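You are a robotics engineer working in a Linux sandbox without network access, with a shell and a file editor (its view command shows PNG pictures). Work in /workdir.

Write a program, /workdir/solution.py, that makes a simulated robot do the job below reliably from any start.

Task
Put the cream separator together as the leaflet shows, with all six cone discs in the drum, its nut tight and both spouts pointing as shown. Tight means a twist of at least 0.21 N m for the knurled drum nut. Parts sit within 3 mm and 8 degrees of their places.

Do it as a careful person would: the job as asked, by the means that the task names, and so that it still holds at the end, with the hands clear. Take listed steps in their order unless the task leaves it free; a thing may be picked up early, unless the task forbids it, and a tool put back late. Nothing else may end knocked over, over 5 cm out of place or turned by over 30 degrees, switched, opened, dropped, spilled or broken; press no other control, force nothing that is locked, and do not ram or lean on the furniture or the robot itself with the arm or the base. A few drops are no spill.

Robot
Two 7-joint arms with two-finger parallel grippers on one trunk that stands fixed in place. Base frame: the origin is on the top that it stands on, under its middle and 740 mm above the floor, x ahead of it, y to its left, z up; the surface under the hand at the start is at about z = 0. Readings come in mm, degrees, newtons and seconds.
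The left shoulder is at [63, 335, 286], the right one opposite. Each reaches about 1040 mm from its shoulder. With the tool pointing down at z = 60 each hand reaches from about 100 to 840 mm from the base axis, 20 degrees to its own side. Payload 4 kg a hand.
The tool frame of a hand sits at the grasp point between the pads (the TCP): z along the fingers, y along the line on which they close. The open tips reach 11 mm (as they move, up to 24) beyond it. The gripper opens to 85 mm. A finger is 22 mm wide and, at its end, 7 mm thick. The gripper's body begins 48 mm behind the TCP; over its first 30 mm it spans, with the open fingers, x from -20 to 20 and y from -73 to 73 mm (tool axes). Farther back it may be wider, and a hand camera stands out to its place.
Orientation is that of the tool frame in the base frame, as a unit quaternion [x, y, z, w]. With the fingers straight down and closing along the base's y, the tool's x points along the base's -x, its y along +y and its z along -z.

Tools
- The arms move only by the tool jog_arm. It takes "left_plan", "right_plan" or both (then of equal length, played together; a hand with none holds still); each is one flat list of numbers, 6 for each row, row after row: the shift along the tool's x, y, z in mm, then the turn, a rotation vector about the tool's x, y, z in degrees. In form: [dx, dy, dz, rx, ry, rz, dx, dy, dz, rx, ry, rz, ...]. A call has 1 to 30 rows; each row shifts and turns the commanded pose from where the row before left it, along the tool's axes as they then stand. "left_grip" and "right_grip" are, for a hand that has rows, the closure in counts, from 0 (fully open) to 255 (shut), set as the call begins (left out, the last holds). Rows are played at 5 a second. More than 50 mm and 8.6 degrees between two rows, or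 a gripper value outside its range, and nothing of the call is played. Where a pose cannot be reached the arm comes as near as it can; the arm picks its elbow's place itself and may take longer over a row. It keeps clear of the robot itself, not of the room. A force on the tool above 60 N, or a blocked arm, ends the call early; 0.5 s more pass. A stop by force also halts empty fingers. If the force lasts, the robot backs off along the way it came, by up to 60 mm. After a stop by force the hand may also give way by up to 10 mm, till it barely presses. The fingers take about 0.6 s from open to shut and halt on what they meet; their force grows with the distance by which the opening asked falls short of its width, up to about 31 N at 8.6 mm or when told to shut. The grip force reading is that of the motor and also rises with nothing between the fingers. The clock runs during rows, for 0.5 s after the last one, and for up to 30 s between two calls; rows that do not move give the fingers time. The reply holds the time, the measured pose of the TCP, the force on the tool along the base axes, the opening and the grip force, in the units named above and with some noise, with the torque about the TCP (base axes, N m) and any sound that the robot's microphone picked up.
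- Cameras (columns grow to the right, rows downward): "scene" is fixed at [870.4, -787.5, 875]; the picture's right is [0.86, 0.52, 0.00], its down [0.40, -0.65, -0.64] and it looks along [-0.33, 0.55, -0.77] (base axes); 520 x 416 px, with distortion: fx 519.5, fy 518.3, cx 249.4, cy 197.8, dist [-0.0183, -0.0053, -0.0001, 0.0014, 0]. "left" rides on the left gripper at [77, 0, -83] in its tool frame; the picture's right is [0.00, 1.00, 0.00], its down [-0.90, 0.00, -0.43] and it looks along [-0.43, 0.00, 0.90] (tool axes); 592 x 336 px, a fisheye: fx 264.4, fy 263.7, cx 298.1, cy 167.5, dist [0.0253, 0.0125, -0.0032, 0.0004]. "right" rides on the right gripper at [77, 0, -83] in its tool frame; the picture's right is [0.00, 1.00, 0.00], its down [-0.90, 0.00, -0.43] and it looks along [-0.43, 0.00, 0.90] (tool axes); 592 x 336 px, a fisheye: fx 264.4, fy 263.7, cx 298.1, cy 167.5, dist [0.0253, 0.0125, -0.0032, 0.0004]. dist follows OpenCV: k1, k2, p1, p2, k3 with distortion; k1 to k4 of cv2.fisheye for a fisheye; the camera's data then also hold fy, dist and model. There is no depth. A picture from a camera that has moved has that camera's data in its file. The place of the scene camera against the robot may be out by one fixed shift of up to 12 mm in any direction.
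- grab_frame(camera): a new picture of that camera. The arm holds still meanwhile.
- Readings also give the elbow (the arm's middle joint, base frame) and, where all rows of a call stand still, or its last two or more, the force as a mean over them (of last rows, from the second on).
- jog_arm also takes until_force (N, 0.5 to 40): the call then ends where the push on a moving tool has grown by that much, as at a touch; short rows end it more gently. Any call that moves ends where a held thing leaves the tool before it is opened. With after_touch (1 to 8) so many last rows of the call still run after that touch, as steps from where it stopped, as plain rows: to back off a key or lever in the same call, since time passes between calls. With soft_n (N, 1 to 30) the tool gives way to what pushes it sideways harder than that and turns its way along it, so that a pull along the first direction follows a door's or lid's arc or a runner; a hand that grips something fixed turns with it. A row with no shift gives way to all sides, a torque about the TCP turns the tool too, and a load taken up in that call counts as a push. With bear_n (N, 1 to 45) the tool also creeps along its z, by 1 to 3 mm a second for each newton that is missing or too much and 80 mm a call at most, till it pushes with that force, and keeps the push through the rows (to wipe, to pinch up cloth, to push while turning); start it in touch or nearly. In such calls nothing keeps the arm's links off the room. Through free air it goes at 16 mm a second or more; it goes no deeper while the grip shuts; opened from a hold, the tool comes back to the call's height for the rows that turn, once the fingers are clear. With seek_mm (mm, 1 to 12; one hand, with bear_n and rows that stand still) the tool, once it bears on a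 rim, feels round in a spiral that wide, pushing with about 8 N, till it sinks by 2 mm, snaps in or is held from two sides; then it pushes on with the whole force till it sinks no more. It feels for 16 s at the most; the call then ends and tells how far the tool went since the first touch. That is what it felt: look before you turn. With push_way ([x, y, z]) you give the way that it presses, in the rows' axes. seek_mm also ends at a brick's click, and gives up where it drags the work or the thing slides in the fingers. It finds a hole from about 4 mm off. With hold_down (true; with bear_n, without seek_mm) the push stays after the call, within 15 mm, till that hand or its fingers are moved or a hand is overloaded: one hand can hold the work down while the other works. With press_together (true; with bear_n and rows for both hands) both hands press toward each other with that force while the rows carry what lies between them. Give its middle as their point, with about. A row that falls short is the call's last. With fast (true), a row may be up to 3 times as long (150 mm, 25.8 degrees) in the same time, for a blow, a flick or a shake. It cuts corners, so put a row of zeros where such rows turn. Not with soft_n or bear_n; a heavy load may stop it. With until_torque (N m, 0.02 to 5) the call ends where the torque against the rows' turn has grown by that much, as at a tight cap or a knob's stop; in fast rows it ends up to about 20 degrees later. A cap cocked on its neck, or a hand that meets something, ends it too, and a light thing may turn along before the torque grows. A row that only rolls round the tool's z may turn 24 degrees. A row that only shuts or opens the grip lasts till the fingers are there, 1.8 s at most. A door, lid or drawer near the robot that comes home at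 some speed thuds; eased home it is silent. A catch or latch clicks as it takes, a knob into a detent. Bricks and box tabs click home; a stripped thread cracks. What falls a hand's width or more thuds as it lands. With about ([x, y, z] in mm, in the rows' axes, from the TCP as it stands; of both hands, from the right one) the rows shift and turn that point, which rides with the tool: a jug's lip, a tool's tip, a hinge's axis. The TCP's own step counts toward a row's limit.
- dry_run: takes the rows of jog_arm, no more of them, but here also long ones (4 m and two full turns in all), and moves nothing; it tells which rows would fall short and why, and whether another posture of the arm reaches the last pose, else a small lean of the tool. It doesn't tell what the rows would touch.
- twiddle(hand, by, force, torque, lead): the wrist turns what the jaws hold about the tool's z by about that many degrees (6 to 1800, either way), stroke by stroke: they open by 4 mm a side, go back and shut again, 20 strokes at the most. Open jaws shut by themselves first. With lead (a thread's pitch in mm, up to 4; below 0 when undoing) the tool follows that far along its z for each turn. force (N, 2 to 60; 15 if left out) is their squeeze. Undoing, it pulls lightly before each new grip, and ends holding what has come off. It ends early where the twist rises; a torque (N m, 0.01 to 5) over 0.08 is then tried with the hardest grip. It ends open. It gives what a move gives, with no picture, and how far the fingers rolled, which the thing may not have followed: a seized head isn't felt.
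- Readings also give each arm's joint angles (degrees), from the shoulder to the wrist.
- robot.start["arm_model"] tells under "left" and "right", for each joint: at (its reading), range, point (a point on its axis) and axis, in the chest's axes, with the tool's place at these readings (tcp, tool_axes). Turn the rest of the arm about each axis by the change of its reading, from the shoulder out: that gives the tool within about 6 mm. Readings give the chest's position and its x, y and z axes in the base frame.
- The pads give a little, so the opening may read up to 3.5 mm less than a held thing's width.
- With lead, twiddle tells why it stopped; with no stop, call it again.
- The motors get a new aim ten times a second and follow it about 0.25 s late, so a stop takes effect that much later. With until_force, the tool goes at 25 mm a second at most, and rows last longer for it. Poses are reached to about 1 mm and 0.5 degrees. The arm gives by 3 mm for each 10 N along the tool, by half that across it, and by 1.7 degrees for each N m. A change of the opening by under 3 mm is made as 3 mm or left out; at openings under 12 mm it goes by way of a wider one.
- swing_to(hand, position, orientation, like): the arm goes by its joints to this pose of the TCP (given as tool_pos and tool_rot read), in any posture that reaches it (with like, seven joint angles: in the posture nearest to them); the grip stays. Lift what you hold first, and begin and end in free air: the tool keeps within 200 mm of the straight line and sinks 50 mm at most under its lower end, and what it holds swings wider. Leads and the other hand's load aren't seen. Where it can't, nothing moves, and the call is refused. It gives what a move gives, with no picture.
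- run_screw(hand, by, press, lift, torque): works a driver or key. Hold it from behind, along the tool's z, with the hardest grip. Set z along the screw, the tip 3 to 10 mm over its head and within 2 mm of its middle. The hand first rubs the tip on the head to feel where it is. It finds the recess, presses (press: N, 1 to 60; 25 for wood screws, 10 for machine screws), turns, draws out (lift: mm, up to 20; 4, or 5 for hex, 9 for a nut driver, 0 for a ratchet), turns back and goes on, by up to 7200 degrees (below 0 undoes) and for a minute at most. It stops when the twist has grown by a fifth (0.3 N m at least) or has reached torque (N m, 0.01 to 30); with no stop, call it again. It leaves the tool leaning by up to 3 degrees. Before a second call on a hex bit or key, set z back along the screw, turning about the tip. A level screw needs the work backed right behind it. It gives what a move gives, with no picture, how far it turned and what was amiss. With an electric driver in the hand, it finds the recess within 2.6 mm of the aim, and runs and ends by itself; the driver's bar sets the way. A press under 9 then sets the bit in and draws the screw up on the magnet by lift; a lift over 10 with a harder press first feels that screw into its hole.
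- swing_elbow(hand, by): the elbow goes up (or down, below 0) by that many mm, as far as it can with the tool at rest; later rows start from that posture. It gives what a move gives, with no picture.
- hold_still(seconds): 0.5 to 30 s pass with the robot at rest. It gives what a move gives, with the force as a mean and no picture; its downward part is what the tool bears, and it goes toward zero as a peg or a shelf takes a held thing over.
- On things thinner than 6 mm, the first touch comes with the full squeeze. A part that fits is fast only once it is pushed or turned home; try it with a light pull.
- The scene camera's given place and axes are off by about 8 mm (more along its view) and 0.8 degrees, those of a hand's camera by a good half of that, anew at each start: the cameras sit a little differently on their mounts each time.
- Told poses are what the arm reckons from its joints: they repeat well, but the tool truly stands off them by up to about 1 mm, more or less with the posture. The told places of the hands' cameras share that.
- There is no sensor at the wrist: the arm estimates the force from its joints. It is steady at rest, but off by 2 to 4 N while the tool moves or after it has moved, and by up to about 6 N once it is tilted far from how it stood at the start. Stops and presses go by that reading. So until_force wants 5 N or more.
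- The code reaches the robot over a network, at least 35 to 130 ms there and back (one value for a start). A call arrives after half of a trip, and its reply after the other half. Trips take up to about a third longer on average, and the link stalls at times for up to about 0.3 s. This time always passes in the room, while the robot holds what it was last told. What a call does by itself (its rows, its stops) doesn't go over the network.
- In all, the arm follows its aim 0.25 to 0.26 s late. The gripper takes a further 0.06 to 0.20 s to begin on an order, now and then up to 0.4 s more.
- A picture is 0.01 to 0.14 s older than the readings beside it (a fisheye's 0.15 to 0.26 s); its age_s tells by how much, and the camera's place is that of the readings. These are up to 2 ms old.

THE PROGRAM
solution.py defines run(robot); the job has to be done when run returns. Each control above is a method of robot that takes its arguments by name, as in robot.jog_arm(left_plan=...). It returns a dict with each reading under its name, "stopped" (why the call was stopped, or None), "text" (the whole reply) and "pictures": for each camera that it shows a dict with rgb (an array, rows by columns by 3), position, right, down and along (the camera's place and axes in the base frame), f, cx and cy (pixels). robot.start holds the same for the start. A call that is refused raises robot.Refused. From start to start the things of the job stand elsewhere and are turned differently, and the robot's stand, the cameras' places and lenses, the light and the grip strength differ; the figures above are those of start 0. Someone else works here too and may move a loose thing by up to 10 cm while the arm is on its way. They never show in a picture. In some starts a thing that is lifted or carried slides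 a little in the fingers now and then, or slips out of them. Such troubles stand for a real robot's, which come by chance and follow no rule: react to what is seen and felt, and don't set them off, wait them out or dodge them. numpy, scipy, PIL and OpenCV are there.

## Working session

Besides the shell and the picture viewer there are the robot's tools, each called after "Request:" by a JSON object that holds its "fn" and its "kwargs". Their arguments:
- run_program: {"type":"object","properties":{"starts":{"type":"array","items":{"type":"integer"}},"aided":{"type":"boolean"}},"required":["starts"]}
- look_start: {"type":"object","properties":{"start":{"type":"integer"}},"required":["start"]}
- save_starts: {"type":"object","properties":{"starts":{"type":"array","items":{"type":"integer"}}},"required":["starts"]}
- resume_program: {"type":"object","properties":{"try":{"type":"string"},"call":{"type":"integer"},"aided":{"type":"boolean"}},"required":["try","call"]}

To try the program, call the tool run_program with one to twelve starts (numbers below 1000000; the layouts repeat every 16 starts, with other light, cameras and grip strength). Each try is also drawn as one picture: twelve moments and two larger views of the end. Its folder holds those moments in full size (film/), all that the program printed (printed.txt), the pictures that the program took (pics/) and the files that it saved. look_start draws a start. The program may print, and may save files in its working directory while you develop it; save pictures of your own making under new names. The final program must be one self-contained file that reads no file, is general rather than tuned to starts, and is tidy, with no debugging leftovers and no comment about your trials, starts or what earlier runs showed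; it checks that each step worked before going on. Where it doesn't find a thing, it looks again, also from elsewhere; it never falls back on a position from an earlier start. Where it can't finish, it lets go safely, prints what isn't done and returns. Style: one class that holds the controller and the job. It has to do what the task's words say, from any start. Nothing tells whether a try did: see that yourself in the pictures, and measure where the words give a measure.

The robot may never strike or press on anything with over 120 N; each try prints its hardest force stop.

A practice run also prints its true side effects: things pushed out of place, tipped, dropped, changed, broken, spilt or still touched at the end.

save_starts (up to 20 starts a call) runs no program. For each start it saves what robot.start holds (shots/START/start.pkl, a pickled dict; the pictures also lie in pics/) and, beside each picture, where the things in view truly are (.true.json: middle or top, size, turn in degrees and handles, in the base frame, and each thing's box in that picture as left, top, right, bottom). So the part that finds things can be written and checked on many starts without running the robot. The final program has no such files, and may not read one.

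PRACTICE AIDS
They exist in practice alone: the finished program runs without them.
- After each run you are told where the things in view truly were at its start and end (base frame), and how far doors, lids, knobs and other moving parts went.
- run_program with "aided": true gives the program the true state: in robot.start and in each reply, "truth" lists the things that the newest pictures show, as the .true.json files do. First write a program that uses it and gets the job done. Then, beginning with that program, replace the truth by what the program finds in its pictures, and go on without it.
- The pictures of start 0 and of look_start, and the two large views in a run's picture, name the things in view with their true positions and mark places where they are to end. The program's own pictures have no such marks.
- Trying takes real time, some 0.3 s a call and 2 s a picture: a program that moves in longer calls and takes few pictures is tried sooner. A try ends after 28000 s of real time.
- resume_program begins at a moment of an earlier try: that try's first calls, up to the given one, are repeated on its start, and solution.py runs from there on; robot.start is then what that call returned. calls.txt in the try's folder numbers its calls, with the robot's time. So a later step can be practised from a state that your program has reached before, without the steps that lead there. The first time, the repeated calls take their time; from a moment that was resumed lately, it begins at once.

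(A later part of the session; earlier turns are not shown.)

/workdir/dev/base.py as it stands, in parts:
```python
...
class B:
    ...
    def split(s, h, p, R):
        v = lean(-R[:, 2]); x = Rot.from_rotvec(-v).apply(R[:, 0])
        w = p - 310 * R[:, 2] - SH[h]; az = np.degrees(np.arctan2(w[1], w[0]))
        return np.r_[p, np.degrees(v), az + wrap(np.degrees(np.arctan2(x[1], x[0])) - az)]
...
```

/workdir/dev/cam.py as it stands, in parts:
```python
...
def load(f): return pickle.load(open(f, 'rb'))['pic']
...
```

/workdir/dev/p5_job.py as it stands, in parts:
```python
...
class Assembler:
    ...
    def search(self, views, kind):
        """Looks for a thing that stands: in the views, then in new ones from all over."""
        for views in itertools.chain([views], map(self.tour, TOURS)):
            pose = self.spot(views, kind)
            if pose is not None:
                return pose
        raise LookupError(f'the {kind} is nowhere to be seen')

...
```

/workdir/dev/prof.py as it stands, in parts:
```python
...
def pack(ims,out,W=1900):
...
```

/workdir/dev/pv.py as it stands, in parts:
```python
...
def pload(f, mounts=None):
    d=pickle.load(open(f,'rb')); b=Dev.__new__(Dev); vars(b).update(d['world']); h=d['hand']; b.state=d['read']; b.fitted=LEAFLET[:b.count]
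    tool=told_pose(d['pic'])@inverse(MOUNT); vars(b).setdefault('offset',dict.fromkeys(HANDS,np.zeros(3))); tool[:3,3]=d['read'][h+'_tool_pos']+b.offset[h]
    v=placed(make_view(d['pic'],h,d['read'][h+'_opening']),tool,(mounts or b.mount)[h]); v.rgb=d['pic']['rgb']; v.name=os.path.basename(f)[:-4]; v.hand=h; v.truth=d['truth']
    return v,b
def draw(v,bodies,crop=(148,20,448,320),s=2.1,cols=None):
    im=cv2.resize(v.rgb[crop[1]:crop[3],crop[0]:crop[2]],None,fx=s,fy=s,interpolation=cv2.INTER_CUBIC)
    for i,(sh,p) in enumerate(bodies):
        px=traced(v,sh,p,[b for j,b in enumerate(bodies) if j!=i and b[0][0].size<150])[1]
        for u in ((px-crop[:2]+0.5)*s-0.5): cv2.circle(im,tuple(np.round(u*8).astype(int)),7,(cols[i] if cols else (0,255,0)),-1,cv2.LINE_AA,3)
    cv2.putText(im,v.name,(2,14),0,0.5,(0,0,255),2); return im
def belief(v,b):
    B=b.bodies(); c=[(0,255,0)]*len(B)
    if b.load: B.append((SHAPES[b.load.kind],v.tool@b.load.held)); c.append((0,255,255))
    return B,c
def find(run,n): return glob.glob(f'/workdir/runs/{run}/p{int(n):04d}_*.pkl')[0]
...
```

```bash
cd /workdir/runs; for s in 191 192 198 204; do echo "=== $s"; sed -n '/== snap.*survey/,/-- 1/p' 059_start$s/log.txt | grep -v '^  plan.*merit -' | head -70 | cut -c1-170; done
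```

```text
=== 191
== snap 30 t=63.4 cpu=43 survey
  INJECT surprise [-0.16 85.56  0.  ]
  stand 0.68 d [ 0.3 -0.1  0.1] drift [0. 0.] yaw 90.8 []
  push short -1.4 off [ 0.1  1.1 -1.4] F [-1.1, 1.0, 0.5] n 34
  shut 8.0
  stand 0.59 d [  0.2 -78.2 -14.6] drift [-0.4 -1.3] yaw 90.9 []
  slid [-0.37 -2.25  0.13] 0.2911674399616544
== snap 42 t=115.9 cpu=44 injected
-- 0 crank
  plan left merit 52.7 wide 26 grip 7.9/21 lean 90 [446.1 119.8  42.4] z[-26.9  -0.4] yaw 0.9
  fit crank 0.98 [468.7  97.8  20.5] z[-1.3 57.3] yaw -178.7
  moved 1.9  loc p0044_l_crank []
  push short 0.1 off [-0.1 -0.4  0.1] F [-1.4, 0.5, 2.9] n 46
  shut 8.0
  picked l pos [446.7, 118.1, 74.5] open 8.0 22.7 q [30, 52, 16, 78, -21, 79, -8] elb -5 n 48
  room [0. 0. 0.]
  held 0.68 d [ 0.2  0.5 -0.5] [-0.3  0.6 -0.4] open 8.0 p0051_l_crank [] [529.2   9.4 195. ]
  stand 0.56 d [-0.2 -0.2 -0. ] drift [-0.1 -0.1] yaw 90.7 []
  push short 0.4 off [ 0.2 -0.5  0.4] F [-2.0, -4.1, 3.2] n 52
  held 0.69 d [ 0.1 -0.  -0.1] [-0.   0.1 -0.1] open 8.0 p0053_l_crank [] [528.6   8.3  75.1]
  stand 0.68 d [ 0.  -0.4  0.1] drift [-0.1 -0.3] yaw 90.7 []
   ![55] stopped in row 4 (left hand): touch
  push short 31.2 off [-0.2 31.2  0.3] F [-0.9, -3.6, 3.6] n 55
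  room [0. 0. 0.]
  held 0.68 d [ 0.1 -0.1 -0.1] [-0.1  0.1 -0. ] open 8.0 p0057_l_crank [] [528.3   0.2  74.1]
  stand 0.63 d [ 0.5 -0.1 -0. ] drift [ 0.2 -0.2] yaw 90.7 []
   ![60] stopped in row 4 (left hand): touch
  push short 31.3 off [-0.3 31.2 -0.1] F [-1.2, -1.3, 2.6] n 60
  room [0. 0. 0.]
  held 0.64 d [-0.1 -0.1 -0.1] [-0.1  0.2 -0. ] open 8.0 p0062_l_crank [] [529.3   0.3  73.7]
  stand 0.63 d [-0.2  0.  -0.1] drift [ 0.  -0.1] yaw 90.7 []
   ![63] stopped in row 4 (left hand): touch
  push short 32.3 off [ 0.3 32.3  0.4] F [-3.8, -1.9, 1.8] n 63
  room [0. 0. 0.]
  held 0.63 d [-0.1 -0.  -0.1] [-0.2  0.2  0. ] open 8.0 p0065_l_crank [] [528.2   0.1  73.5]
  stand 0.64 d [-0.1 -0.1  0. ] drift [-0.1 -0.1] yaw 90.7 []
   ![68] stopped in row 4 (left hand): touch
  push short 32.0 off [-0.5 32.   0.4] F [-1.1, -3.0, 1.9] n 68
  room [0. 0. 0.]
  held 0.68 d [0.1 0.1 0.1] [ 0.  -0.3  0. ] open 8.0 p0070_l_crank [] [528.4  -0.2  75.6]
  stand 0.63 d [ 0.1 -0.   0. ] drift [ 0.  -0.1] yaw 90.7 []
   ![73] stopped in row 4 (left hand): touch
  push short 31.7 off [-0.5 31.7 -0.4] F [-2.0, -2.6, 1.9] n 73
  room [0. 0. 0.]
  held 0.61 d [-0.1 -0.1 -0.2] [-0.1  0.6  0. ] open 8.0 p0075_l_crank [] [530.1   0.4  75.3]
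  stand 0.63 d [ 0.   0.2 -0. ] drift [0.  0.1] yaw 90.7 []
   ![77] stopped in row 4 (left hand): touch
  push short 32.0 off [-1.1 32.   0.1] F [-2.5, -2.8, 1.2] n 77
  room [0. 0. 0.]
  held 0.68 d [0.1 0.1 0.2] [ 0.1 -0.6  0. ] open 8.0 p0079_l_crank [] [528.7   0.2  73.2]
  stand 0.65 d [-0.1 -0.1  0. ] drift [-0. -0.] yaw 90.7 []
   ![82] stopped in row 4 (left hand): touch
  push short 32.3 off [-1.2 32.3  0. ] F [-1.5, -2.5, 0.4] n 82
  room [0. 0. 0.]
  held 0.61 d [-0.1 -0.1 -0.2] [-0.1  0.6 -0. ] open 8.0 p0084_l_crank [] [531.3   0.7  73.7]
  stand 0.64 d [-0.1  0.2 -0.1] drift [-0.1  0.1] yaw 90.7 []
   ![86] stopped in row 9 (left hand): touch
  push short 2.1 off [1.2 2.1 0.4] F [-0.3, 0.2, 1.9] n 86
  stand 0.63 d [ 0. -0. -0.] drift [-0.  0.] yaw 90.5 []
  check 0.71 [ 0.1 -0.   0.8] z[1.8 0.3] yaw 0.2 misfit 1.2 abs [-0.4 50.8] p0089_l_crank []
== snap 89 t=174.5 cpu=46 crank
-- 1 drum bottom
=== 192
== snap 29 t=63.1 cpu=48 survey
  INJECT surprise [-14.67  85.49   0.  ]
  stand 0.66 d [0.8 0.3 0.2] drift [0. 0.] yaw 90.7 []
  push short 0.8 off [0.5 0.1 0.8] F [-1.5, 0.5, 0.2] n 33
  shut 8.0
  stand 0.59 d [  2.2 -82.5 -14.3] drift [ 2.1 -1.4] yaw 93.4 []
  slid [ 4.24 -2.11 -0.01] 2.739564672890822
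== snap 40 t=115.3 cpu=49 injected
-- 0 crank
  plan left merit 52.6 wide 26 grip 7.9/21 lean 90 [455.9  32.3  42.7] z[-26.9   1.2] yaw -2.5
  fit crank 0.89 [477.1   8.9  20.8] z[ 2.9 57.2] yaw 177.1
  moved 1.8  loc p0042_l_crank []
  push short 0.0 off [-0.4  0.5  0. ] F [-0.2, 2.1, -0.4] n 44
  shut 8.0
  picked l pos [456.3, 31.5, 75.2] open 8.0 34.6 q [17, 60, -26, 63, 7, 83, -35] elb -16 n 46
  room [0. 0. 0.]
  held 0.53 d [ 0.6  0.1 -0.2] [-0.7  0.4 -0.7] open 8.0 p0049_l_crank [] [525.1 -92.5 194.7]
  stand 0.50 d [ 1.3  0.5 -0. ] drift [0.8 0.3] yaw 90.7 []
  push short -0.9 off [-0.3  0.  -0.9] F [-1.6, -1.1, -0.7] n 50
  held 0.54 d [ 0.   0.1 -0. ] [-0.2 -0.  -0.1] open 8.0 p0051_l_crank [] [526.  -91.8  73.6]
  stand 0.59 d [-0.6 -0.4 -0. ] drift [ 0.1 -0. ] yaw 91.7 []
  held 0.55 d [-0.  -0.  -0.1] [-0.   0.1 -0.1] open 8.0 p0053_l_crank [] [524.2 -99.7  74.9]
  stand 0.62 d [1.3 0.2 0.2] drift [0.8 0.1] yaw 92.2 []
   ![55] stopped in row 4 (left hand): touch
  push short 30.7 off [-0.5 30.7 -0.2] F [-0.4, -1.4, -0.7] n 55
  room [0. 0. 0.]
  held 0.52 d [-0.1 -0.2 -0.6] [-0.3  0.9 -0. ] open 8.0 p0057_l_crank [] [524.5 -99.6  75.3]
  stand 0.64 d [ 0.1 -0.3  0.1] drift [ 0.6 -0.1] yaw 92.3 []
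   ![59] stopped in row 4 (left hand): touch
  push short 32.0 off [-0.6 32.   0.1] F [-0.2, -0.2, -0.1] n 59
  room [0. 0. 0.]
  held 0.53 d [-0.1  0.  -0.2] [-0.2  0.3  0.1] open 8.0 p0061_l_crank [] [ 525.3 -100.5   74.2]
  stand 0.63 d [ 0.1  0.1 -0.1] drift [ 0.4 -0. ] yaw 92.4 []
   ![62] stopped in row 4 (left hand): touch
  push short 32.1 off [-1.4 32.1  0.8] F [-1.3, 0.6, 0.2] n 62
  room [0. 0. 0.]
  held 0.52 d [-0.  0. -0.] [-0.1 -0.   0.1] open 8.0 p0064_l_crank [] [ 525.6 -100.5   73.7]
  stand 0.63 d [-0.  -0.2  0.1] drift [ 0.2 -0.1] yaw 92.4 []
  push short 2.1 off [ 0.9  2.1 -0.5] F [-2.0, 2.9, -0.9] n 67
  stand 0.57 d [ 0.1  0.8 -0.5] drift [0.2 0.4] yaw 92.2 []
  check 0.57 [-0.1 -0.2 -0.1] z[1.  0.7] yaw 0.2 misfit 0.8 abs [-1.5 50.2] p0070_l_crank []
== snap 70 t=155.9 cpu=54 crank
-- 1 drum bottom
=== 198
== snap 29 t=62.7 cpu=51 survey
  INJECT leave [-70.47  50.19   0.  ]
  stand 0.56 d [ 0.1  0.1 -0. ] drift [0. 0.] yaw 81.3 []
  push short -0.9 off [ 0.2  0.5 -0.9] F [2.0, -0.5, 1.2] n 33
  shut 8.1
  stand 0.55 d [ 3.8 -0.8  2.6] drift [0. 0.] yaw 82.5 []
  slid [-61.41  49.05  -0.12] 1.260088724189501
== snap 41 t=113.3 cpu=51 injected
-- 0 crank
  plan left merit 44.7 wide 26 grip 7.9/21 lean 90 [430.2  19.4  42.2] z[-26.9  -1.3] yaw 2.9
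  fit crank 0.85 [453.6   0.   20.2] z[-2.8 57.2] yaw -177.2
  moved 1.0  loc p0043_l_crank []
  push short -0.1 off [-0.1 -0.2 -0.1] F [1.6, -1.4, 1.3] n 45
  shut 8.1
  picked l pos [431.4, 20.2, 76.0] open 8.1 43.4 q [16, 58, -28, 70, 6, 77, -42] elb -20 n 47
  room [ 54. -54.   0.]
  stand 0.62 d [-0.3  0.3  0.1] drift [-0.2  0.2] yaw 82.3 []
  push short -0.0 off [-0.6 -0.2 -0. ] F [0.4, -1.2, 0.5] n 52
  shut 8.1
  stand 0.56 d [-3.2  0.4  2.6] drift [0. 0.] yaw 83.0 []
  held 0.60 d [0.1 0.3 0.2] [ 0.3 -0.4  0.7] open 8.1 p0060_l_crank [] [514.6 -85.3 196.3]
  stand 0.42 d [-0.7 -0.  -0.1] drift [-0.4 -0. ] yaw 83.0 []
  push short 1.5 off [0.3 0.5 1.5] F [1.8, 0.9, 2.4] n 61
  held 0.58 d [-0.1  0.   0. ] [-0.  -0.1  0.2] open 8.1 p0062_l_crank [] [514.5 -84.4  75.2]
  stand 0.62 d [ 0.8 -0.2  0. ] drift [ 0.2 -0.1] yaw 82.8 []
   ![64] stopped in row 9 (left hand): touch
  push short 2.6 off [ 0.1  2.6 -0.2] F [0.8, 2.0, 2.5] n 64
  stand 0.53 d [-0.6  0.8 -0.3] drift [-0.2  0.4] yaw 82.5 []
  check 0.60 [ 0.1 -0.5  0.4] z[ 1.8 -0.1] yaw 0.0 misfit 1.3 abs [ 7.3 50.8] p0067_l_crank []
== snap 67 t=159.2 cpu=53 crank
-- 1 drum bottom
=== 204
== snap 30 t=61.5 cpu=41 survey
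  INJECT leave [-52.84  31.12   0.  ]
  stand 0.67 d [ 0.2 -0.   0. ] drift [0. 0.] yaw 86.1 []
  push short -0.5 off [-0.4 -0.2 -0.5] F [0.4, 0.1, 0.0] n 34
  shut 8.0
  stand 0.60 d [1.8 0.3 1.2] drift [0. 0.] yaw 86.3 []
  slid [-45.87  26.99  -0.11] 0.4054196268646848
== snap 40 t=107.5 cpu=42 injected
-- 0 crank
  fit crank 0.87 [456.4 217.4  20.7] z[-0.1 57.3] yaw -179.9
  moved 0.8  loc p0042_l_crank []
  push short 0.2 off [0.1 0.1 0.2] F [1.0, 0.8, -0.3] n 44
  shut 8.0
  picked l pos [435.4, 237.2, 74.9] open 8.0 39.6 q [20, 48, 18, 88, -16, 74, 3] elb -6 n 46
  room [ 24. -42.   0.]
  stand 0.49 d [-0.5 -0.2  0.1] drift [-0.3 -0.1] yaw 86.5 []
  push short -0.6 off [-0.4 -1.1 -0.6] F [-0.4, -1.0, 2.1] n 51
  shut 8.0
  stand 0.61 d [ 0.9  2.1 -0.4] drift [0. 0.] yaw 86.7 []
  SET DOWN
  plan right merit 51.0 wide 26 grip 7.9/21 lean 90 [286.8  52.   32.6] z[-25.3   9.2] yaw -20.0
  place [300.   25.   10.7] z[19.6 53.8] yaw 160.0 tilt 90 tool [287.   52.1  33. ] z[-25.4   9.5] yaw -20.1
   ![60] stopped in row 6 (left hand): touch
  push short 7.8 off [ 1.  -0.1  7.8] F [0.6, -0.1, 0.1] n 60
Trying again: the crank needed another grip.
  trouble l pos [289.2, 50.7, 71.0] open 19.2 0.2 q [45, 44, 5, 96, -14, 66, -11] elb 1 n 62
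    []
== snap 62 t=144.1 cpu=42 trouble
-- 0 crank
  plan right merit 51.0 wide 26 grip 7.9/21 lean 90 [286.8  52.   32.6] z[-25.3   9.2] yaw -20.0
  fit crank 0.83 [301.6  24.8  10.8] z[19.1 54. ] yaw 160.5
  moved 1.6  loc p0065_r_crank []
  push short -0.0 off [-0.2  0.1 -0. ] F [0.1, 0.6, 0.9] n 67
  shut 8.0
  picked r pos [287.9, 52.0, 64.0] open 8.0 39.8 q [40, 45, -2, 96, -27, 56, -43] elb 0 n 69
  room [0. 0. 0.]
  held 0.56 d [-2.5 -0.5  7.2] [  0.1 -11.4   0.2] open 8.0 p0072_r_crank [] [510.2 108.8 189.4]
  stand 0.49 d [ 0.5 -0.8  0.2] drift [ 0.3 -0.5] yaw 86.7 []
  push short -0.3 off [ 0.1  0.2 -0.3] F [0.0, -2.4, 0.3] n 73
  held 0.55 d [-0.1  0.   0.2] [ 0.  -0.7  0.1] open 8.0 p0074_r_crank [] [505.7 106.   74.3]
  stand 0.51 d [0.7 0.6 0.1] drift [0.6 0.1] yaw 86.5 []
   ![77] stopped in row 4 (right hand): touch
  push short 32.0 off [ 1.3 31.9 -0. ] F [-0.1, 2.0, 0.1] n 77
  room [0. 0. 0.]
  SET DOWN
  plan right merit 28.5 wide 26 grip 7.9/21 lean 90 [325.5  20.9  32.7] z[-21.5  -0. ] yaw -0.0
  place [350.    0.   10.7] z[ 0.  57.3] yaw 180.0 tilt 90 tool [328.5  20.4  34. ] z[-15.8  -0.2] yaw 0.3
   ![80] stopped in row 5 (right hand): touch
  push short 18.7 off [ 0.8 -0.2 18.7] F [-0.3, -0.3, -0.6] n 80
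Trying again: the crank needed another grip.
  trouble r pos [321.2, 20.6, 82.2] open 19.2 0.0 q [27, 44, -28, 94, 8, 55, -56] elb -16 n 82
    []
== snap 82 t=182.6 cpu=45 trouble
-- 0 crank
  plan right merit 28.5 wide 26 grip 7.9/21 lean 90 [325.5  20.9  32.7] z[-21.5  -0. ] yaw -0.0
  fit crank 0.82 [353.2   0.9  10.7] z[ 0.2 57.3] yaw 179.8
  moved 3.6  loc p0084_r_crank []
   ![86] stopped in row 8 (right hand): touch
  push short 9.0 off [ 0.4 -0.1  9. ] F [-0.8, 1.0, 0.9] n 86
Trying again: the fingers met something on their way to the crank.
  trouble r pos [329.0, 22.2, 70.2] open 25.9 0.0 q [25, 49, -28, 88, 5, 61, -52] elb -19 n 87
    []
== snap 87 t=188.2 cpu=45 trouble
-- 0 crank
  plan right merit 17.5 wide 26 grip 7.9/21 lean 90 [328.8  21.9  32.7] z[-21.5   0.1] yaw -0.2
  fit crank 0.81 [353.3   0.9  10.7] z[ 0.2 57.3] yaw 179.8
  moved 0.2  loc p0089_r_crank []
   ![91] stopped in row 8 (right hand): touch
  push short 5.6 off [0.  0.2 5.6] F [-2.9, -0.6, 1.5] n 91
Trying again: the fingers met something on their way to the crank.
```

```bash
cd /workdir/dev; cat > t63.py <<'EOF'
"""crank: pushes needed and posture at the last look before the first push"""
import glob,pickle,re,sys,numpy as np
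from types import SimpleNamespace
for run in sorted(sum((glob.glob(f'/workdir/runs/{r}_start*') for r in sys.argv[1:]),[]),key=lambda r:(int(r.split('start')[1])%16,r)):
    L=open(run+'/log.txt').read()
    if '-- 0 crank' not in L: continue
    seg=L[L.index('-- 0 crank'):].split('-- 1 ')[0]
    seg=seg[seg.index('picked'):]
    pushes=re.findall(r'push short ([-\d.]+) off \[([^\]]*)\]',seg)
    P=[(float(a),[float(x) for x in b.split()]) for a,b in pushes]
    P=[(a,o) for a,o in P if abs(abs(o[1])-abs(a))<0.25*abs(a)+0.3 and a>0.5]
    first=re.search(r'(p\d+_[lr]_crank)[^\n]*\n[^\n]*\n(?:   !\[[^\n]*\n)?  push short [\d.]+ off \[[^\]]*\] F[^\n]*\n(?=  (?:room|held|stand)|   !)',seg)
    names=re.findall(r'held.*(p\d+_[lr]_crank)',seg); name=names[min(1,len(names)-1)]
    d=pickle.load(open(f'{run}/{name}.pkl','rb')); h=d['hand']; r=d['read']
    print(int(run.split('start')[1])%16,run[-12:],h[0],[int(x) for x in r[h+'_joint angles']],'elbow',int(r[h+'_elbow'][2]),[round(a) for a,o in P][:12],'dx',[o[0] for a,o in P][:4])
EOF
python3 t63.py 046 049 054 057 058 059; ls ../runs/059_start191/film; sed -n 33,42p ../runs/059_start191/calls.txt
```

```text
0 046_start112 l [61, 59, -9, 104, 105, 64, -160] elbow 497 [32, 2] dx [-0.0, -0.2]
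0 054_start160 l [75, 57, 12, 105, 96, 44, -161] elbow 510 [2] dx [-0.0]
0 057_start176 l [74, 59, 10, 106, 100, 49, -165] elbow 499 [2] dx [-0.0]
0 059_start192 l [78, 59, 16, 106, 98, 44, -164] elbow 496 [31, 32, 32, 2] dx [-0.5, -0.6, -1.4, 0.9]
1 046_start113 l [67, 58, 15, 123, -51, -51, -10] elbow 505 [2] dx [0.6]
1 054_start161 l [68, 58, 16, 123, -53, -50, -9] elbow 506 [2] dx [-0.4]
1 057_start177 l [63, 58, 10, 123, -54, -55, -5] elbow 508 [2] dx [0.0]
1 059_start193 l [64, 58, 12, 124, -51, -54, -9] elbow 505 [2] dx [-0.3]
2 049_start114 l [73, 58, 9, 108, 104, 50, -168] elbow 502 [2] dx [0.7]
2 057_start178 l [76, 59, 13, 108, 101, 47, -167] elbow 500 [2] dx [0.4]
2 059_start194 l [73, 58, 8, 108, 103, 50, -167] elbow 504 [1, 2] dx [-0.2, 0.1]
3 049_start115 l [77, 58, 14, 107, -78, -46, 13] elbow 502 [31, 2] dx [0.7, -0.1]
3 057_start179 l [57, 60, -15, 108, 109, 69, -161] elbow 497 [2] dx [-0.2]
3 058_start179 l [60, 60, -12, 107, 108, 68, -162] elbow 495 [32, 1] dx [1.6, 0.2]
3 059_start195 l [87, 55, 21, 111, 90, 35, -163] elbow 520 [2] dx [-0.0]
4 049_start116 l [71, 57, 14, 125, -58, -52, -8] elbow 509 [2] dx [-0.6]
4 057_start180 l [69, 57, 11, 125, -58, -54, -8] elbow 508 [2] dx [-0.7]
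4 058_start180 l [69, 57, 10, 125, -58, -55, -8] elbow 509 [2] dx [-0.0]
4 059_start196 l [68, 58, 10, 126, -58, -56, -8] elbow 506 [2] dx [0.3]
5 049_start117 l [71, 57, 8, 123, -66, -55, -4] elbow 512 [2] dx [0.0]
5 057_start181 l [76, 58, 16, 123, -67, -49, -6] elbow 506 [1] dx [0.2]
5 059_start197 l [76, 58, 15, 123, -68, -51, -6] elbow 501 [2] dx [-0.2]
6 046_start102 l [71, 58, 14, 114, -55, -46, 0] elbow 506 [32, 2] dx [5.0, 0.3]
6 049_start118 l [70, 55, 12, 114, -56, -44, 2] elbow 522 [2] dx [0.2]
6 054_start150 l [74, 57, 17, 113, -57, -43, 0] elbow 507 [31, 31, 32, 2] dx [5.4, 5.3, 5.3, 0.1]
6 058_start182 l [68, 57, 9, 115, -55, -51, 0] elbow 509 [2] dx [0.3]
6 059_start198 l [51, 59, -17, 115, 121, 71, -166] elbow 500 [3] dx [0.1]
7 046_start103 l [77, 58, 13, 114, 90, 50, -172] elbow 503 [2] dx [-0.9]
7 049_start119 l [77, 58, 13, 112, 88, 50, -170] elbow 504 [32, 3] dx [-8.1, -0.7]
7 054_start151 l [77, 58, 12, 113, 89, 51, -170] elbow 504 [2] dx [-0.8]
7 057_start151 l [77, 58, 13, 114, 89, 49, -170] elbow 506 [1] dx [-0.5]
7 058_start183 l [77, 58, 12, 114, 89, 51, -171] elbow 506 [2] dx [-0.0]
7 059_start199 l [80, 59, 17, 115, 89, 47, -172] elbow 500 [11, 3] dx [-1.0, -1.1]
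8 046_start104 r [66, 58, 13, 122, -62, -51, -5] elbow 507 [2] dx [0.3]
8 049_start120 r [69, 58, 17, 122, -61, -48, -8] elbow 505 [2] dx [0.6]
8 054_start152 l [73, 59, 16, 112, -59, -45, 1] elbow 497 [2] dx [0.0]
8 058_start184 r [66, 58, 13, 123, -62, -52, -6] elbow 505 [2] dx [-0.4]
9 046_start105 l [79, 60, 14, 104, 90, 48, -161] elbow 494 [2] dx [-0.1]
9 049_start121 l [77, 59, 10, 104, 91, 50, -162] elbow 498 [2] dx [0.2]
9 054_start153 l [80, 60, 16, 104, 89, 46, -161] elbow 493 [2] dx [-0.2]
9 058_start185 l [80, 60, 15, 103, 88, 47, -160] elbow 493 [2] dx [-0.8]
10 046_start106 l [67, 57, 9, 125, -59, -56, -7] elbow 510 [2] dx [0.1]
10 049_start122 l [72, 63, 10, 124, -62, -63, -11] elbow 476 [32, 2] dx [0.1, -0.5]
10 054_start154 l [70, 58, 13, 126, -56, -54, -10] elbow 506 [2] dx [-0.0]
10 058_start186 l [60, 55, 11, 129, -49, -54, -11] elbow 522 [32] dx [0.4]
10 059_start186 l [72, 58, 14, 125, -58, -52, -10] elbow 504 [26, 2] dx [-0.3, 0.3]
11 046_start107 l [71, 57, 14, 126, -56, -52, -10] elbow 508 [2] dx [0.6]
11 049_start123 l [70, 59, 11, 123, -60, -56, -10] elbow 498 [32, 32, 33, 6, 33, 31, 35, 6, 33, 33, 32, 32] dx [-0.6, -0.5, 0.5, -0.2]
11 054_start155 l [71, 58, 13, 125, -58, -53, -9] elbow 505 [2] dx [-0.2]
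11 057_start171 l [71, 58, 14, 124, -58, -52, -10] elbow 507 [31, 2] dx [0.0, 0.7]
11 058_start187 l [70, 58, 13, 125, -59, -53, -8] elbow 507 [2] dx [0.2]
12 046_start108 l [55, 61, 15, 141, -30, -71, -26] elbow 482 [1] dx [-0.1]
12 049_start124 l [66, 64, 29, 141, -25, -63, -38] elbow 462 [2] dx [0.0]
12 054_start156 l [63, 63, 24, 141, -27, -66, -34] elbow 467 [2] dx [-0.5]
12 057_start172 l [49, 60, 5, 140, -34, -75, -17] elbow 492 [31, 2] dx [2.1, 0.2]
12 058_start188 l [53, 61, 10, 140, -33, -72, -22] elbow 489 [32, 2] dx [2.4, 0.2]
12 059_start204 r [88, 70, 22, 93, 82, 52, -160] elbow 425 [32, 2] dx [1.3, -0.6]
13 046_start109 l [58, 60, -13, 107, 109, 67, -162] elbow 496 [31, 31, 32, 2] dx [0.7, 0.2, -0.3, 0.7]
13 049_start125 r [67, 59, 14, 132, -49, -58, -18] elbow 501 [30, 2] dx [-1.1, 0.1]
13 054_start157 l [59, 59, -12, 108, 109, 66, -163] elbow 498 [2] dx [0.1]
13 057_start173 l [46, 64, -30, 107, 114, 81, -156] elbow 470 [2] dx [0.6]
13 058_start189 l [59, 59, -11, 107, 108, 66, -161] elbow 497 [2] dx [-0.1]
14 046_start110 l [76, 58, 12, 112, 97, 49, -170] elbow 506 [1] dx [-0.1]
14 054_start158 l [60, 58, -10, 112, 104, 67, -167] elbow 505 [1] dx [0.1]
14 057_start174 l [78, 58, 14, 112, 97, 47, -170] elbow 502 [2] dx [0.1]
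14 058_start174 l [78, 60, 13, 110, 96, 50, -170] elbow 493 [31, 32, 32, 3] dx [-3.2, -3.5, -3.2, 0.3]
14 059_start190 l [79, 59, 15, 112, 96, 46, -171] elbow 500 [7, 7, 13, 32, 12, 32, 16, 34, 11, 10, 32, 32] dx [-0.0, -0.8, -1.2, -2.0]
15 046_start111 l [69, 58, 12, 122, -60, -52, -5] elbow 508 [9, 2] dx [0.1, 0.2]
15 054_start159 l [68, 57, 10, 123, -60, -55, -5] elbow 508 [2] dx [0.2]
15 057_start175 l [70, 57, 13, 123, -60, -52, -6] elbow 508 [2] dx [-0.1]
15 058_start175 l [69, 57, 12, 123, -60, -52, -5] elbow 510 [2] dx [-0.5]
15 059_start191 l [70, 57, 14, 123, -59, -50, -6] elbow 512 [31, 31, 32, 32, 32, 32, 32, 2] dx [-0.2, -0.3, 0.3, -0.5]
00_0s.png
01_14s.png
02_26s.png
03_48s.png
04_63s.png
05_102s.png
06_116s.png
07_132s.png
08_147s.png
09_172s.png
10_194s.png
11_210s.png
33 97.5 s jog_arm
34 99.7 s jog_arm
35 100.8 s jog_arm
36 101.8 s jog_arm
37 103.0 s jog_arm
38 107.3 s jog_arm
39 109.7 s jog_arm
40 110.9 s jog_arm
41 111.0 s grab_frame
42 115.9 s jog_arm
```

View /workdir/runs/059_start191/film.png

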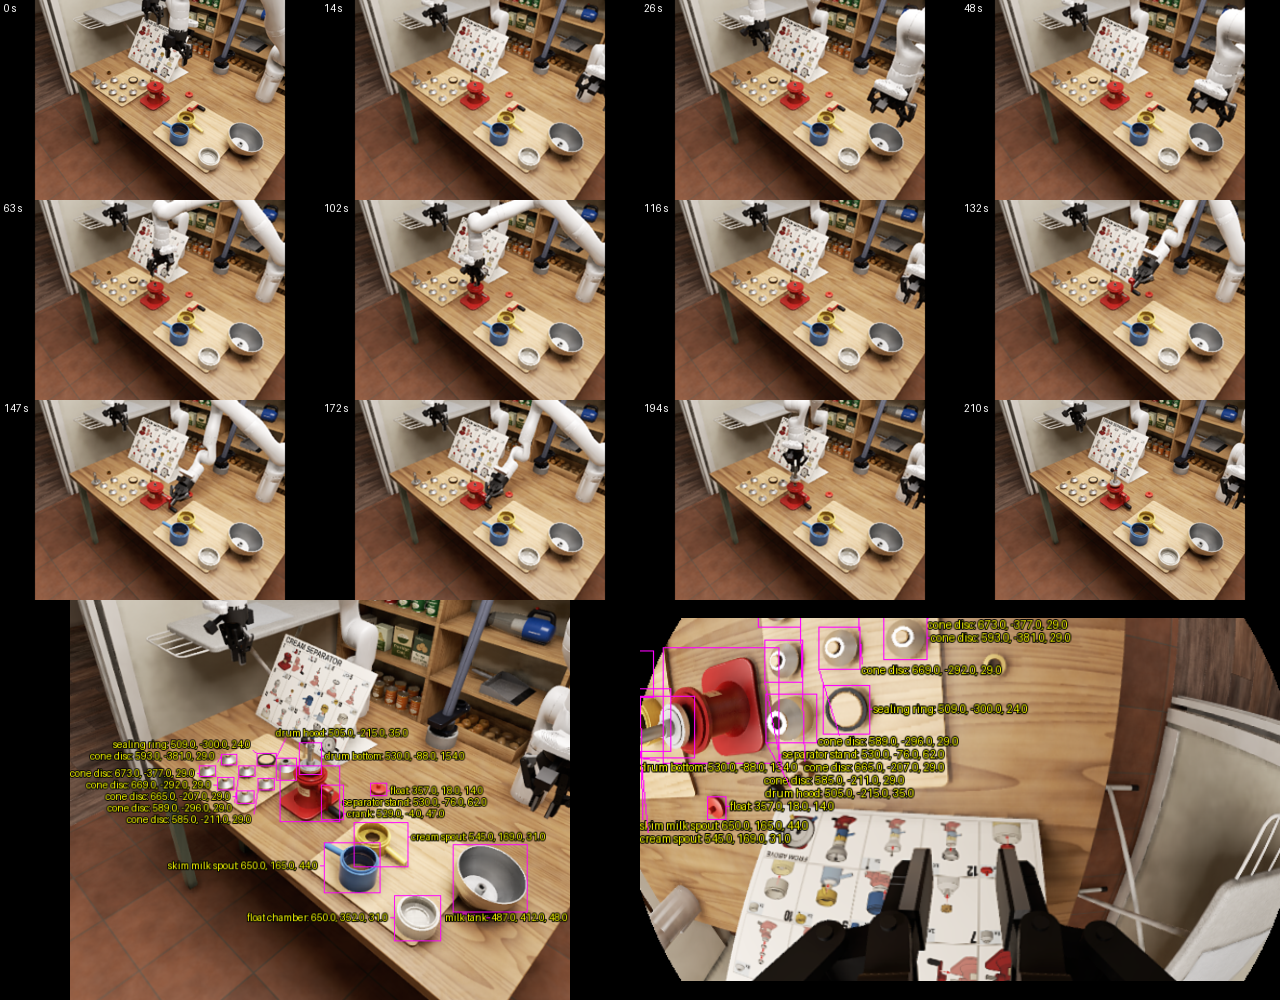

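```bash
cd /workdir/dev; export OMP_NUM_THREADS=1 OPENBLAS_NUM_THREADS=1; grep 'push short' ../runs/059_start190/log.txt | awk '{printf "%s ", $3}'; echo; grep '^  stand' ../runs/059_start190/log.txt | sed 's/.*yaw //; s/ .*//' | tr '\n' ' ' | cut -c1-900; echo; cat > t64.py <<'EOF'
import sys; a=sys.argv[1:]; sys.argv=sys.argv[:1]
exec(open('pv.py').read().split("if __name__")[0])
ims=[]
for x in a:
    run,n=x.split(':'); v,b=pload(find(run,n)); B,c=belief(v,b)
    ims.append(draw(v,[],crop=(230,90,490,290),s=2.4)); ims.append(draw(v,B,cols=c,crop=(230,90,490,290),s=2.4))
pack(ims,'/workdir/v/a.png')
EOF
python3 t64.py 059_start190:59 059_start190:108 059_start191:62
```

```text
-0.0 -0.4 -0.0 7.1 7.2 13.3 31.6 12.4 32.3 16.0 34.5 11.2 9.6 31.5 32.1 -0.2 13.6 14.6 32.1 13.4 32.9 14.7 34.4 34.0 32.0 33.6 32.0 13.0 32.0 11.7 11.7 32.4 14.8 32.4 33.9 31.7 31.6 12.2 14.7 14.8 32.5 33.4 15.7 33.2 32.6 31.8 33.7 13.1 32.6 32.1 11.5 8.9 14.9 13.5 33.4 32.9 32.1 32.0 14.1 14.6 32.4 11.9 11.9 32.0 13.7 33.9 33.1 32.7 32.1 24.9 11.6 12.4 33.2 12.2 32.7 18.8 33.3 18.3 32.4 32.2 11.6 11.5 15.6 32.9 32.0 32.4 13.9 34.2 32.2 31.8 34.5 20.9 15.0 31.9 13.8 32.0 13.7 34.3 32.9 32.5 28.2 12.9 13.3 32.2 32.4 32.8 13.8 33.7 12.4 32.0 32.0 12.2 11.5 11.7 31.8 28.4 32.6 13.9 32.9 33.1 32.2 32.1 15.4 11.1 10.0 32.5 12.1 32.6 14.5 34.0 31.5 31.9 33.9 14.0 12.5 31.7 28.1 33.0 13.1 34.7 32.7 17.0 -0.3 34.4 13.2 13.1 17.0 15.0 32.6 16.4 33.0 13.1 31.7 32.3 8.3 
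96.1 93.7 96.1 95.5 94.9 94.5 94.3 94.2 94.2 94.2 94.2 94.3 94.4 94.4 85.7 94.3 94.4 94.4 94.4 94.4 94.4 94.4 94.5 94.5 94.4 94.5 94.5 94.4 94.5 94.5 94.5 94.5 94.5 94.4 94.5 94.5 94.4 94.5 94.5 94.5 94.4 94.4 94.4 94.4 94.4 94.4 94.4 94.4 94.4 94.4 94.6 94.6 94.6 94.6 94.7 94.6 94.6 94.7 94.6 94.7 94.7 94.7 94.7 94.7 94.7 94.7 94.7 94.7 94.7 94.6 94.7 94.7 94.7 94.7 94.7 94.7 94.8 94.7 94.7 94.7 94.7 94.7 94.7 94.7 94.7 94.7 94.7 94.8 94.7 94.7 94.7 94.7 94.7 94.7 94.8 94.8 94.8 94.7 94.7 94.8 94.8 94.8 94.8 94.8 94.8 94.8 94.8 94.8 94.8 94.8 94.8 94.9 94.9 94.9 94.9 94.8 94.9 94.9 94.9 94.9 94.9 94.9 94.9 95.0 94.9 95.0 95.0 95.1 95.0 95.1 95.0 95.0 95.0 95.0 95.0 95.0 95.1 95.1 95.1 95.1 95.0 95.2 95.3 95.2 95.3 95.3 95.3 
```

View /workdir/v/a.png

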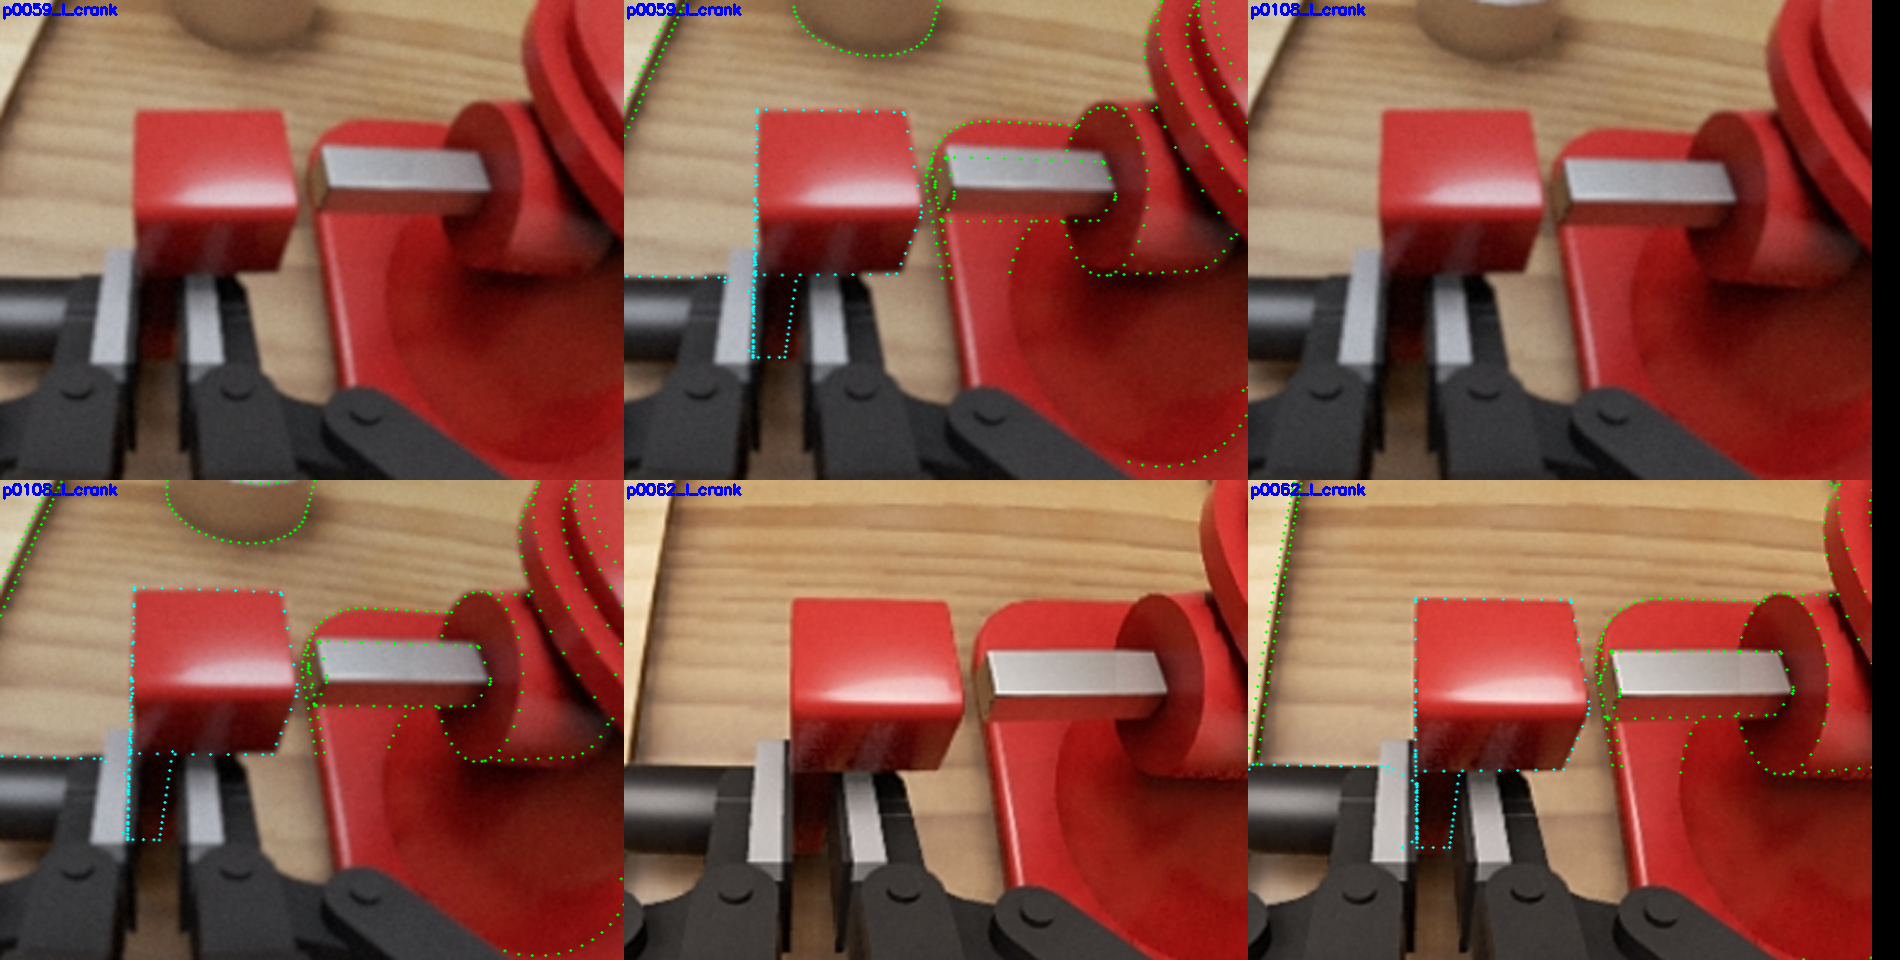

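```bash
cd /workdir/dev; export OMP_NUM_THREADS=1 OPENBLAS_NUM_THREADS=1; cat > t65.py <<'EOF'
"""crank: believed bore direction in the tool frame (deg off tool y), sideways place, and the pushes"""
import glob,pickle,re,sys,numpy as np
np.set_printoptions(suppress=True)
rows=[]
for run in sorted(sum((glob.glob(f'/workdir/runs/{r}_start*') for r in sys.argv[1:]),[])):
    L=open(run+'/log.txt').read()
    if '-- 0 crank' not in L: continue
    seg=L[L.index('-- 0 crank'):].split('-- 1 ')[0]
    seg=seg[seg.index('picked'):]
    P=[(float(a),[float(x) for x in b.split()]) for a,b in re.findall(r'push short ([-\d.]+) off \[([^\]]*)\]',seg)]
    P=[round(a) for a,o in P if abs(abs(o[1])-abs(a))<0.25*abs(a)+0.3 and a>0.5]
    names=re.findall(r'held.*(p\d+_[lr]_crank)',seg)
    H=[pickle.load(open(f'{run}/{n}.pkl','rb'))['world']['load'].held for n in (names[0],names[-1])]
    last=sorted(glob.glob(run+'/p*_crank.pkl'))[-1]; w=pickle.load(open(last,'rb'))['world']
    if w['released']: H[1]=w['released'].load.held
    f=lambda h:(np.degrees(h[[0,2],2]).round(1), round(float((h@[0,0,20.9,1])[1]),1))
    rows.append((len(P),run[-12:],*f(H[0]),*f(H[1]),P[:8]))
for r in sorted(rows,key=lambda r:r[0]): print(*r)
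EOF
python3 t65.py 046 049 054 057 058 059; sed -n 1,178p p3_vision.py | grep -n "def refine" -A52
```

```text
1 046_start103 [ 0.1 -0.3] 0.3 [ 0.6 -0.5] -0.1 [2]
1 046_start104 [ 0.  -0.1] -0.1 [-0.2 -0.1] 0.1 [2]
1 046_start105 [-0.1 -0.1] 0.5 [-0.8  0.6] 0.4 [2]
1 046_start106 [-0.2  0.1] -0.2 [ 0.1 -0. ] -0.1 [2]
1 046_start107 [ 0.1 -0. ] 0.4 [ 0.5 -0.3] -0.1 [2]
1 046_start108 [ 0.  -0.3] -0.3 [-0.2 -0.2] 0.1 [1]
1 046_start110 [-0.1  0.3] 0.3 [0.1 0.2] -0.0 [1]
1 046_start113 [-0.  -0.3] 0.1 [ 0.2 -0.4] 0.0 [2]
1 049_start114 [0.  0.1] -0.2 [ 0.4 -0.1] 0.2 [2]
1 049_start116 [-0.2  0.2] 0.5 [-0.  0.] -0.2 [2]
1 049_start117 [ 0.  -0.3] -0.0 [ 0.2 -0.3] -0.0 [2]
1 049_start118 [ 0. -0.] 0.1 [ 0.5 -0.4] 0.1 [2]
1 049_start120 [-0.3 -0. ] -0.4 [ 0.3 -0.3] 0.1 [2]
1 049_start121 [ 0.1 -0.3] 0.3 [-0.2  0.1] 0.2 [2]
1 049_start124 [-0.2 -0.2] -0.4 [-0.2 -0.3] -0.4 [2]
1 054_start151 [-0.   0.2] -0.0 [ 0.4 -0.1] -0.3 [2]
1 054_start152 [-0.1 -0. ] -0.6 [ 0.3 -0.3] -0.2 [2]
1 054_start153 [ 0.1 -0.4] 0.5 [-0.1 -0.3] -0.3 [2]
1 054_start154 [ 0.1 -0.4] -0.5 [ 0.1 -0.3] -0.1 [2]
1 054_start155 [ 0.2 -0.1] 0.2 [0. 0.] -0.2 [2]
1 054_start156 [-0.2 -0.1] 0.2 [-0.2 -0.1] -0.2 [2]
1 054_start157 [0.4 0.1] -0.3 [-0.3  0.3] -0.0 [2]
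1 054_start158 [-0.   0.2] 0.3 [ 0.4 -0.1] 0.6 [1]
1 054_start159 [-0.1 -0. ] 0.2 [-0.  -0.3] -0.2 [2]
1 054_start160 [-0.1  0.2] -0.5 [ 0.3 -0.1] -0.1 [2]
1 054_start161 [-0.  0.] 0.1 [-0.1 -0. ] -0.2 [2]
1 057_start151 [-0.2 -0.4] -0.0 [ 0.2 -0.6] -0.2 [1]
1 057_start173 [-0.1 -0.1] 0.9 [ 0.2 -0.2] 0.2 [2]
1 057_start174 [-0.2 -0.1] -0.3 [-0.2 -0.3] -0.2 [2]
1 057_start175 [0.1 0. ] 0.2 [ 0.2 -0.2] -0.1 [2]
1 057_start176 [ 0.  -0.1] -0.3 [ 0.6 -0.5] -0.4 [2]
1 057_start177 [-0.3  0.1] -0.3 [ 0.2 -0.1] -0.4 [2]
1 057_start178 [-0.1  0. ] 0.2 [ 0.2 -0.2] -0.2 [2]
1 057_start179 [-0.2  0.2] 0.0 [-0.3 -0. ] -0.1 [2]
1 057_start180 [-0. -0.] -1.0 [ 1.4 -0.8] -0.3 [2]
1 057_start181 [ 0.1 -0.1] 0.8 [-0.5 -0.1] -0.0 [1]
1 058_start175 [ 0.  -0.2] 0.1 [ 0.2 -0.3] -0.2 [2]
1 058_start180 [0.3 0.3] 0.2 [-0.1  0.3] -0.1 [2]
1 058_start182 [ 0.1 -0.1] -0.1 [-0.1 -0.2] -0.3 [2]
1 058_start183 [ 0.2 -0.2] 0.5 [ 0.7 -0.5] -0.1 [2]
1 058_start184 [0.1 0.1] 0.0 [ 0.3 -0. ] -0.1 [2]
1 058_start185 [0.2 0.2] -0.5 [ 0.5 -0.1] -0.2 [2]
1 058_start186 [-0.3  0.1] -0.1 [0.1 0.3] -0.4 [32]
1 058_start187 [-0.5  0. ] -0.1 [ 0.1 -0.3] -0.3 [2]
1 058_start189 [-0.3 -0. ] -0.3 [ 0.1 -0.3] 0.2 [2]
1 059_start193 [-0.3 -0.4] -0.1 [-0.8 -0.5] -0.6 [2]
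1 059_start195 [-0.2  0.1] -0.5 [0.1 0. ] -0.3 [2]
1 059_start196 [-0.1 -0.2] -0.2 [-0.2 -0.2] -0.2 [2]
1 059_start197 [ 0.3 -0.1] -0.1 [ 0.8 -0.6] -0.5 [2]
1 059_start198 [-0.3 -0.2] -0.7 [ 0.7 -0.5] -0.4 [3]
2 046_start102 [-0.3  0. ] -0.2 [ 0.5 -0.4] -0.6 [32, 2]
2 046_start111 [-0.1 -0.1] -0.5 [ 0.2 -0.3] -0.1 [9, 2]
2 046_start112 [0.  0.1] 0.4 [-0.2  0.4] -0.1 [32, 2]
2 049_start115 [ 0.4 -0.1] 0.7 [-0.1  0.6] -0.2 [31, 2]
2 049_start119 [ 0.3 -0.2] 0.3 [ 0.3 -0.2] -0.6 [32, 3]
2 049_start122 [-0.1  0.4] 0.1 [-0. -0.] -0.3 [32, 2]
2 049_start125 [0.  0.1] 0.4 [-0.1 -0.1] -0.5 [30, 2]
2 057_start171 [-0.1  0.1] -0.2 [0.7 0. ] -0.2 [31, 2]
2 057_start172 [ 0.  -0.1] -0.1 [ 0.2 -0.1] -0.2 [31, 2]
2 058_start179 [-0.1  0.2] -0.2 [-0.5  0.1] -0.4 [32, 1]
2 058_start188 [ 0.1 -0.1] -0.2 [ 0.5 -0.7] -0.2 [32, 2]
2 059_start186 [0.3 0.2] 0.2 [ 0.2 -0. ] -0.3 [26, 2]
2 059_start194 [ 0.1 -0. ] 0.4 [0.4 0.1] -0.0 [1, 2]
2 059_start199 [ 0.1 -0.1] -0.2 [ 1.1 -0.6] -0.1 [11, 3]
2 059_start204 [-0.1 -0.1] 0.0 [-0.1 -0.3] -0.4 [32, 2]
4 046_start109 [-0.1  0.1] 0.3 [0.2 0.5] -0.6 [31, 31, 32, 2]
4 054_start150 [ 0. -0.] 0.0 [-0.3  0.8] -0.1 [31, 31, 32, 2]
4 058_start174 [-0.2  0.2] -0.8 [ 1.2 -1.3] -0.8 [31, 32, 32, 3]
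4 059_start192 [-0.2 -0.1] 0.2 [-0.9  1.5] 0.1 [31, 32, 32, 2]
8 059_start191 [0.1 0.2] -0.3 [-0.4  0.9] -0.0 [31, 31, 32, 32, 32, 32, 32, 2]
14 049_start123 [ 0.1 -0.3] -0.5 [ 2.  -0.8] -0.6 [32, 32, 33, 6, 33, 31, 35, 6]
149 059_start190 [0.1 0. ] -0.2 [ 2.5 -2.4] -0.5 [7, 7, 13, 32, 12, 32, 16, 34]
89:def refine(views, shape, pose, spread, others=(), reaches=(5, 3, 2), frame=None):
90-    """The pose that fits the views best, and the share of its outline that lies on edges.
91-
92-    spread tells how far it is likely to be off: along the frame's x, y, z and about them.
93-    """
94-    frame = shift(apply(pose, shape[0].middle)) if frame is None else frame
95-    within, moved, score = inverse(frame) @ pose, np.zeros(6), 0.0
96-    for reach in reaches:
97-        edges = [e for e in (edges_near(v, shape, pose, reach, others) for v in views) if e]
98-        if sum(len(e.points) for e in edges) < 15:
99-            return pose, 0.0
100-        rows = np.vstack([motion_rows(e, frame @ shift(moved[:3])) for e in edges])
101-        step, support = align(rows, edges, reach, spread, -moved)
102-        moved += step
103-        pose, score = frame @ motion(moved) @ within, support.mean()
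104-    return pose, score
105-
106-
107-def slide(views, shape, pose, offsets, others=()):
108-    """How well the outline lies on edges when it is shifted by each of the offsets."""
109-    total, count = np.zeros(len(offsets)), 0
110-    for view in views:
111-        points, _, normals = traced(view, shape, pose, others)
112-        every = max(1, len(points) // 120)
113-        points, normals = points[::every], normals[::every]
114-        if len(points):
115-            pixels = project(view, points[:, None] + offsets)
116-            total += (edge_strength(view, pixels, normals)[1] * in_picture(view, pixels)).sum(0)
117-            count += len(points)
118-    return total / max(count, 30)
119-
120-
121-CAMERA_PITCH = 25.5
122-MOUNT = shift(77, 0, -83) @ turn(-Y * CAMERA_PITCH) @ turn(Z * 90)
123-
124-
125-def placed(view, tool, mount):
126-    """The view, taken by a camera that is so mounted on a tool at this pose."""
127-    hand_bodies = fingers(tool, view.opening) + fingers(tool, view.opening, KNUCKLE)
128-    return changed(view, tool=tool, pose=tool @ mount, hand_bodies=hand_bodies)
129-
130-
131-def make_view(picture, hand, opening):
132-    image = cv2.GaussianBlur(picture['rgb'].astype(np.float32), (0, 0), 0.7)
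133-    return SimpleNamespace(
134-        image=image, hand=hand, opening=opening,
135-        wood=np.median(tones(image[60:190:4, 120:470:4]), axis=(0, 1)),
136-        gradients=[cv2.Sobel(image, -1, dx, 1 - dx, scale=1 / 8) for dx in (1, 0)],
137-        focal=np.array([picture['f'], picture['fy']]), distortion=np.array(picture['dist']),
138-        centre=np.array([picture['cx'], picture['cy']]))
139-
140-
141-def told_pose(picture):
```

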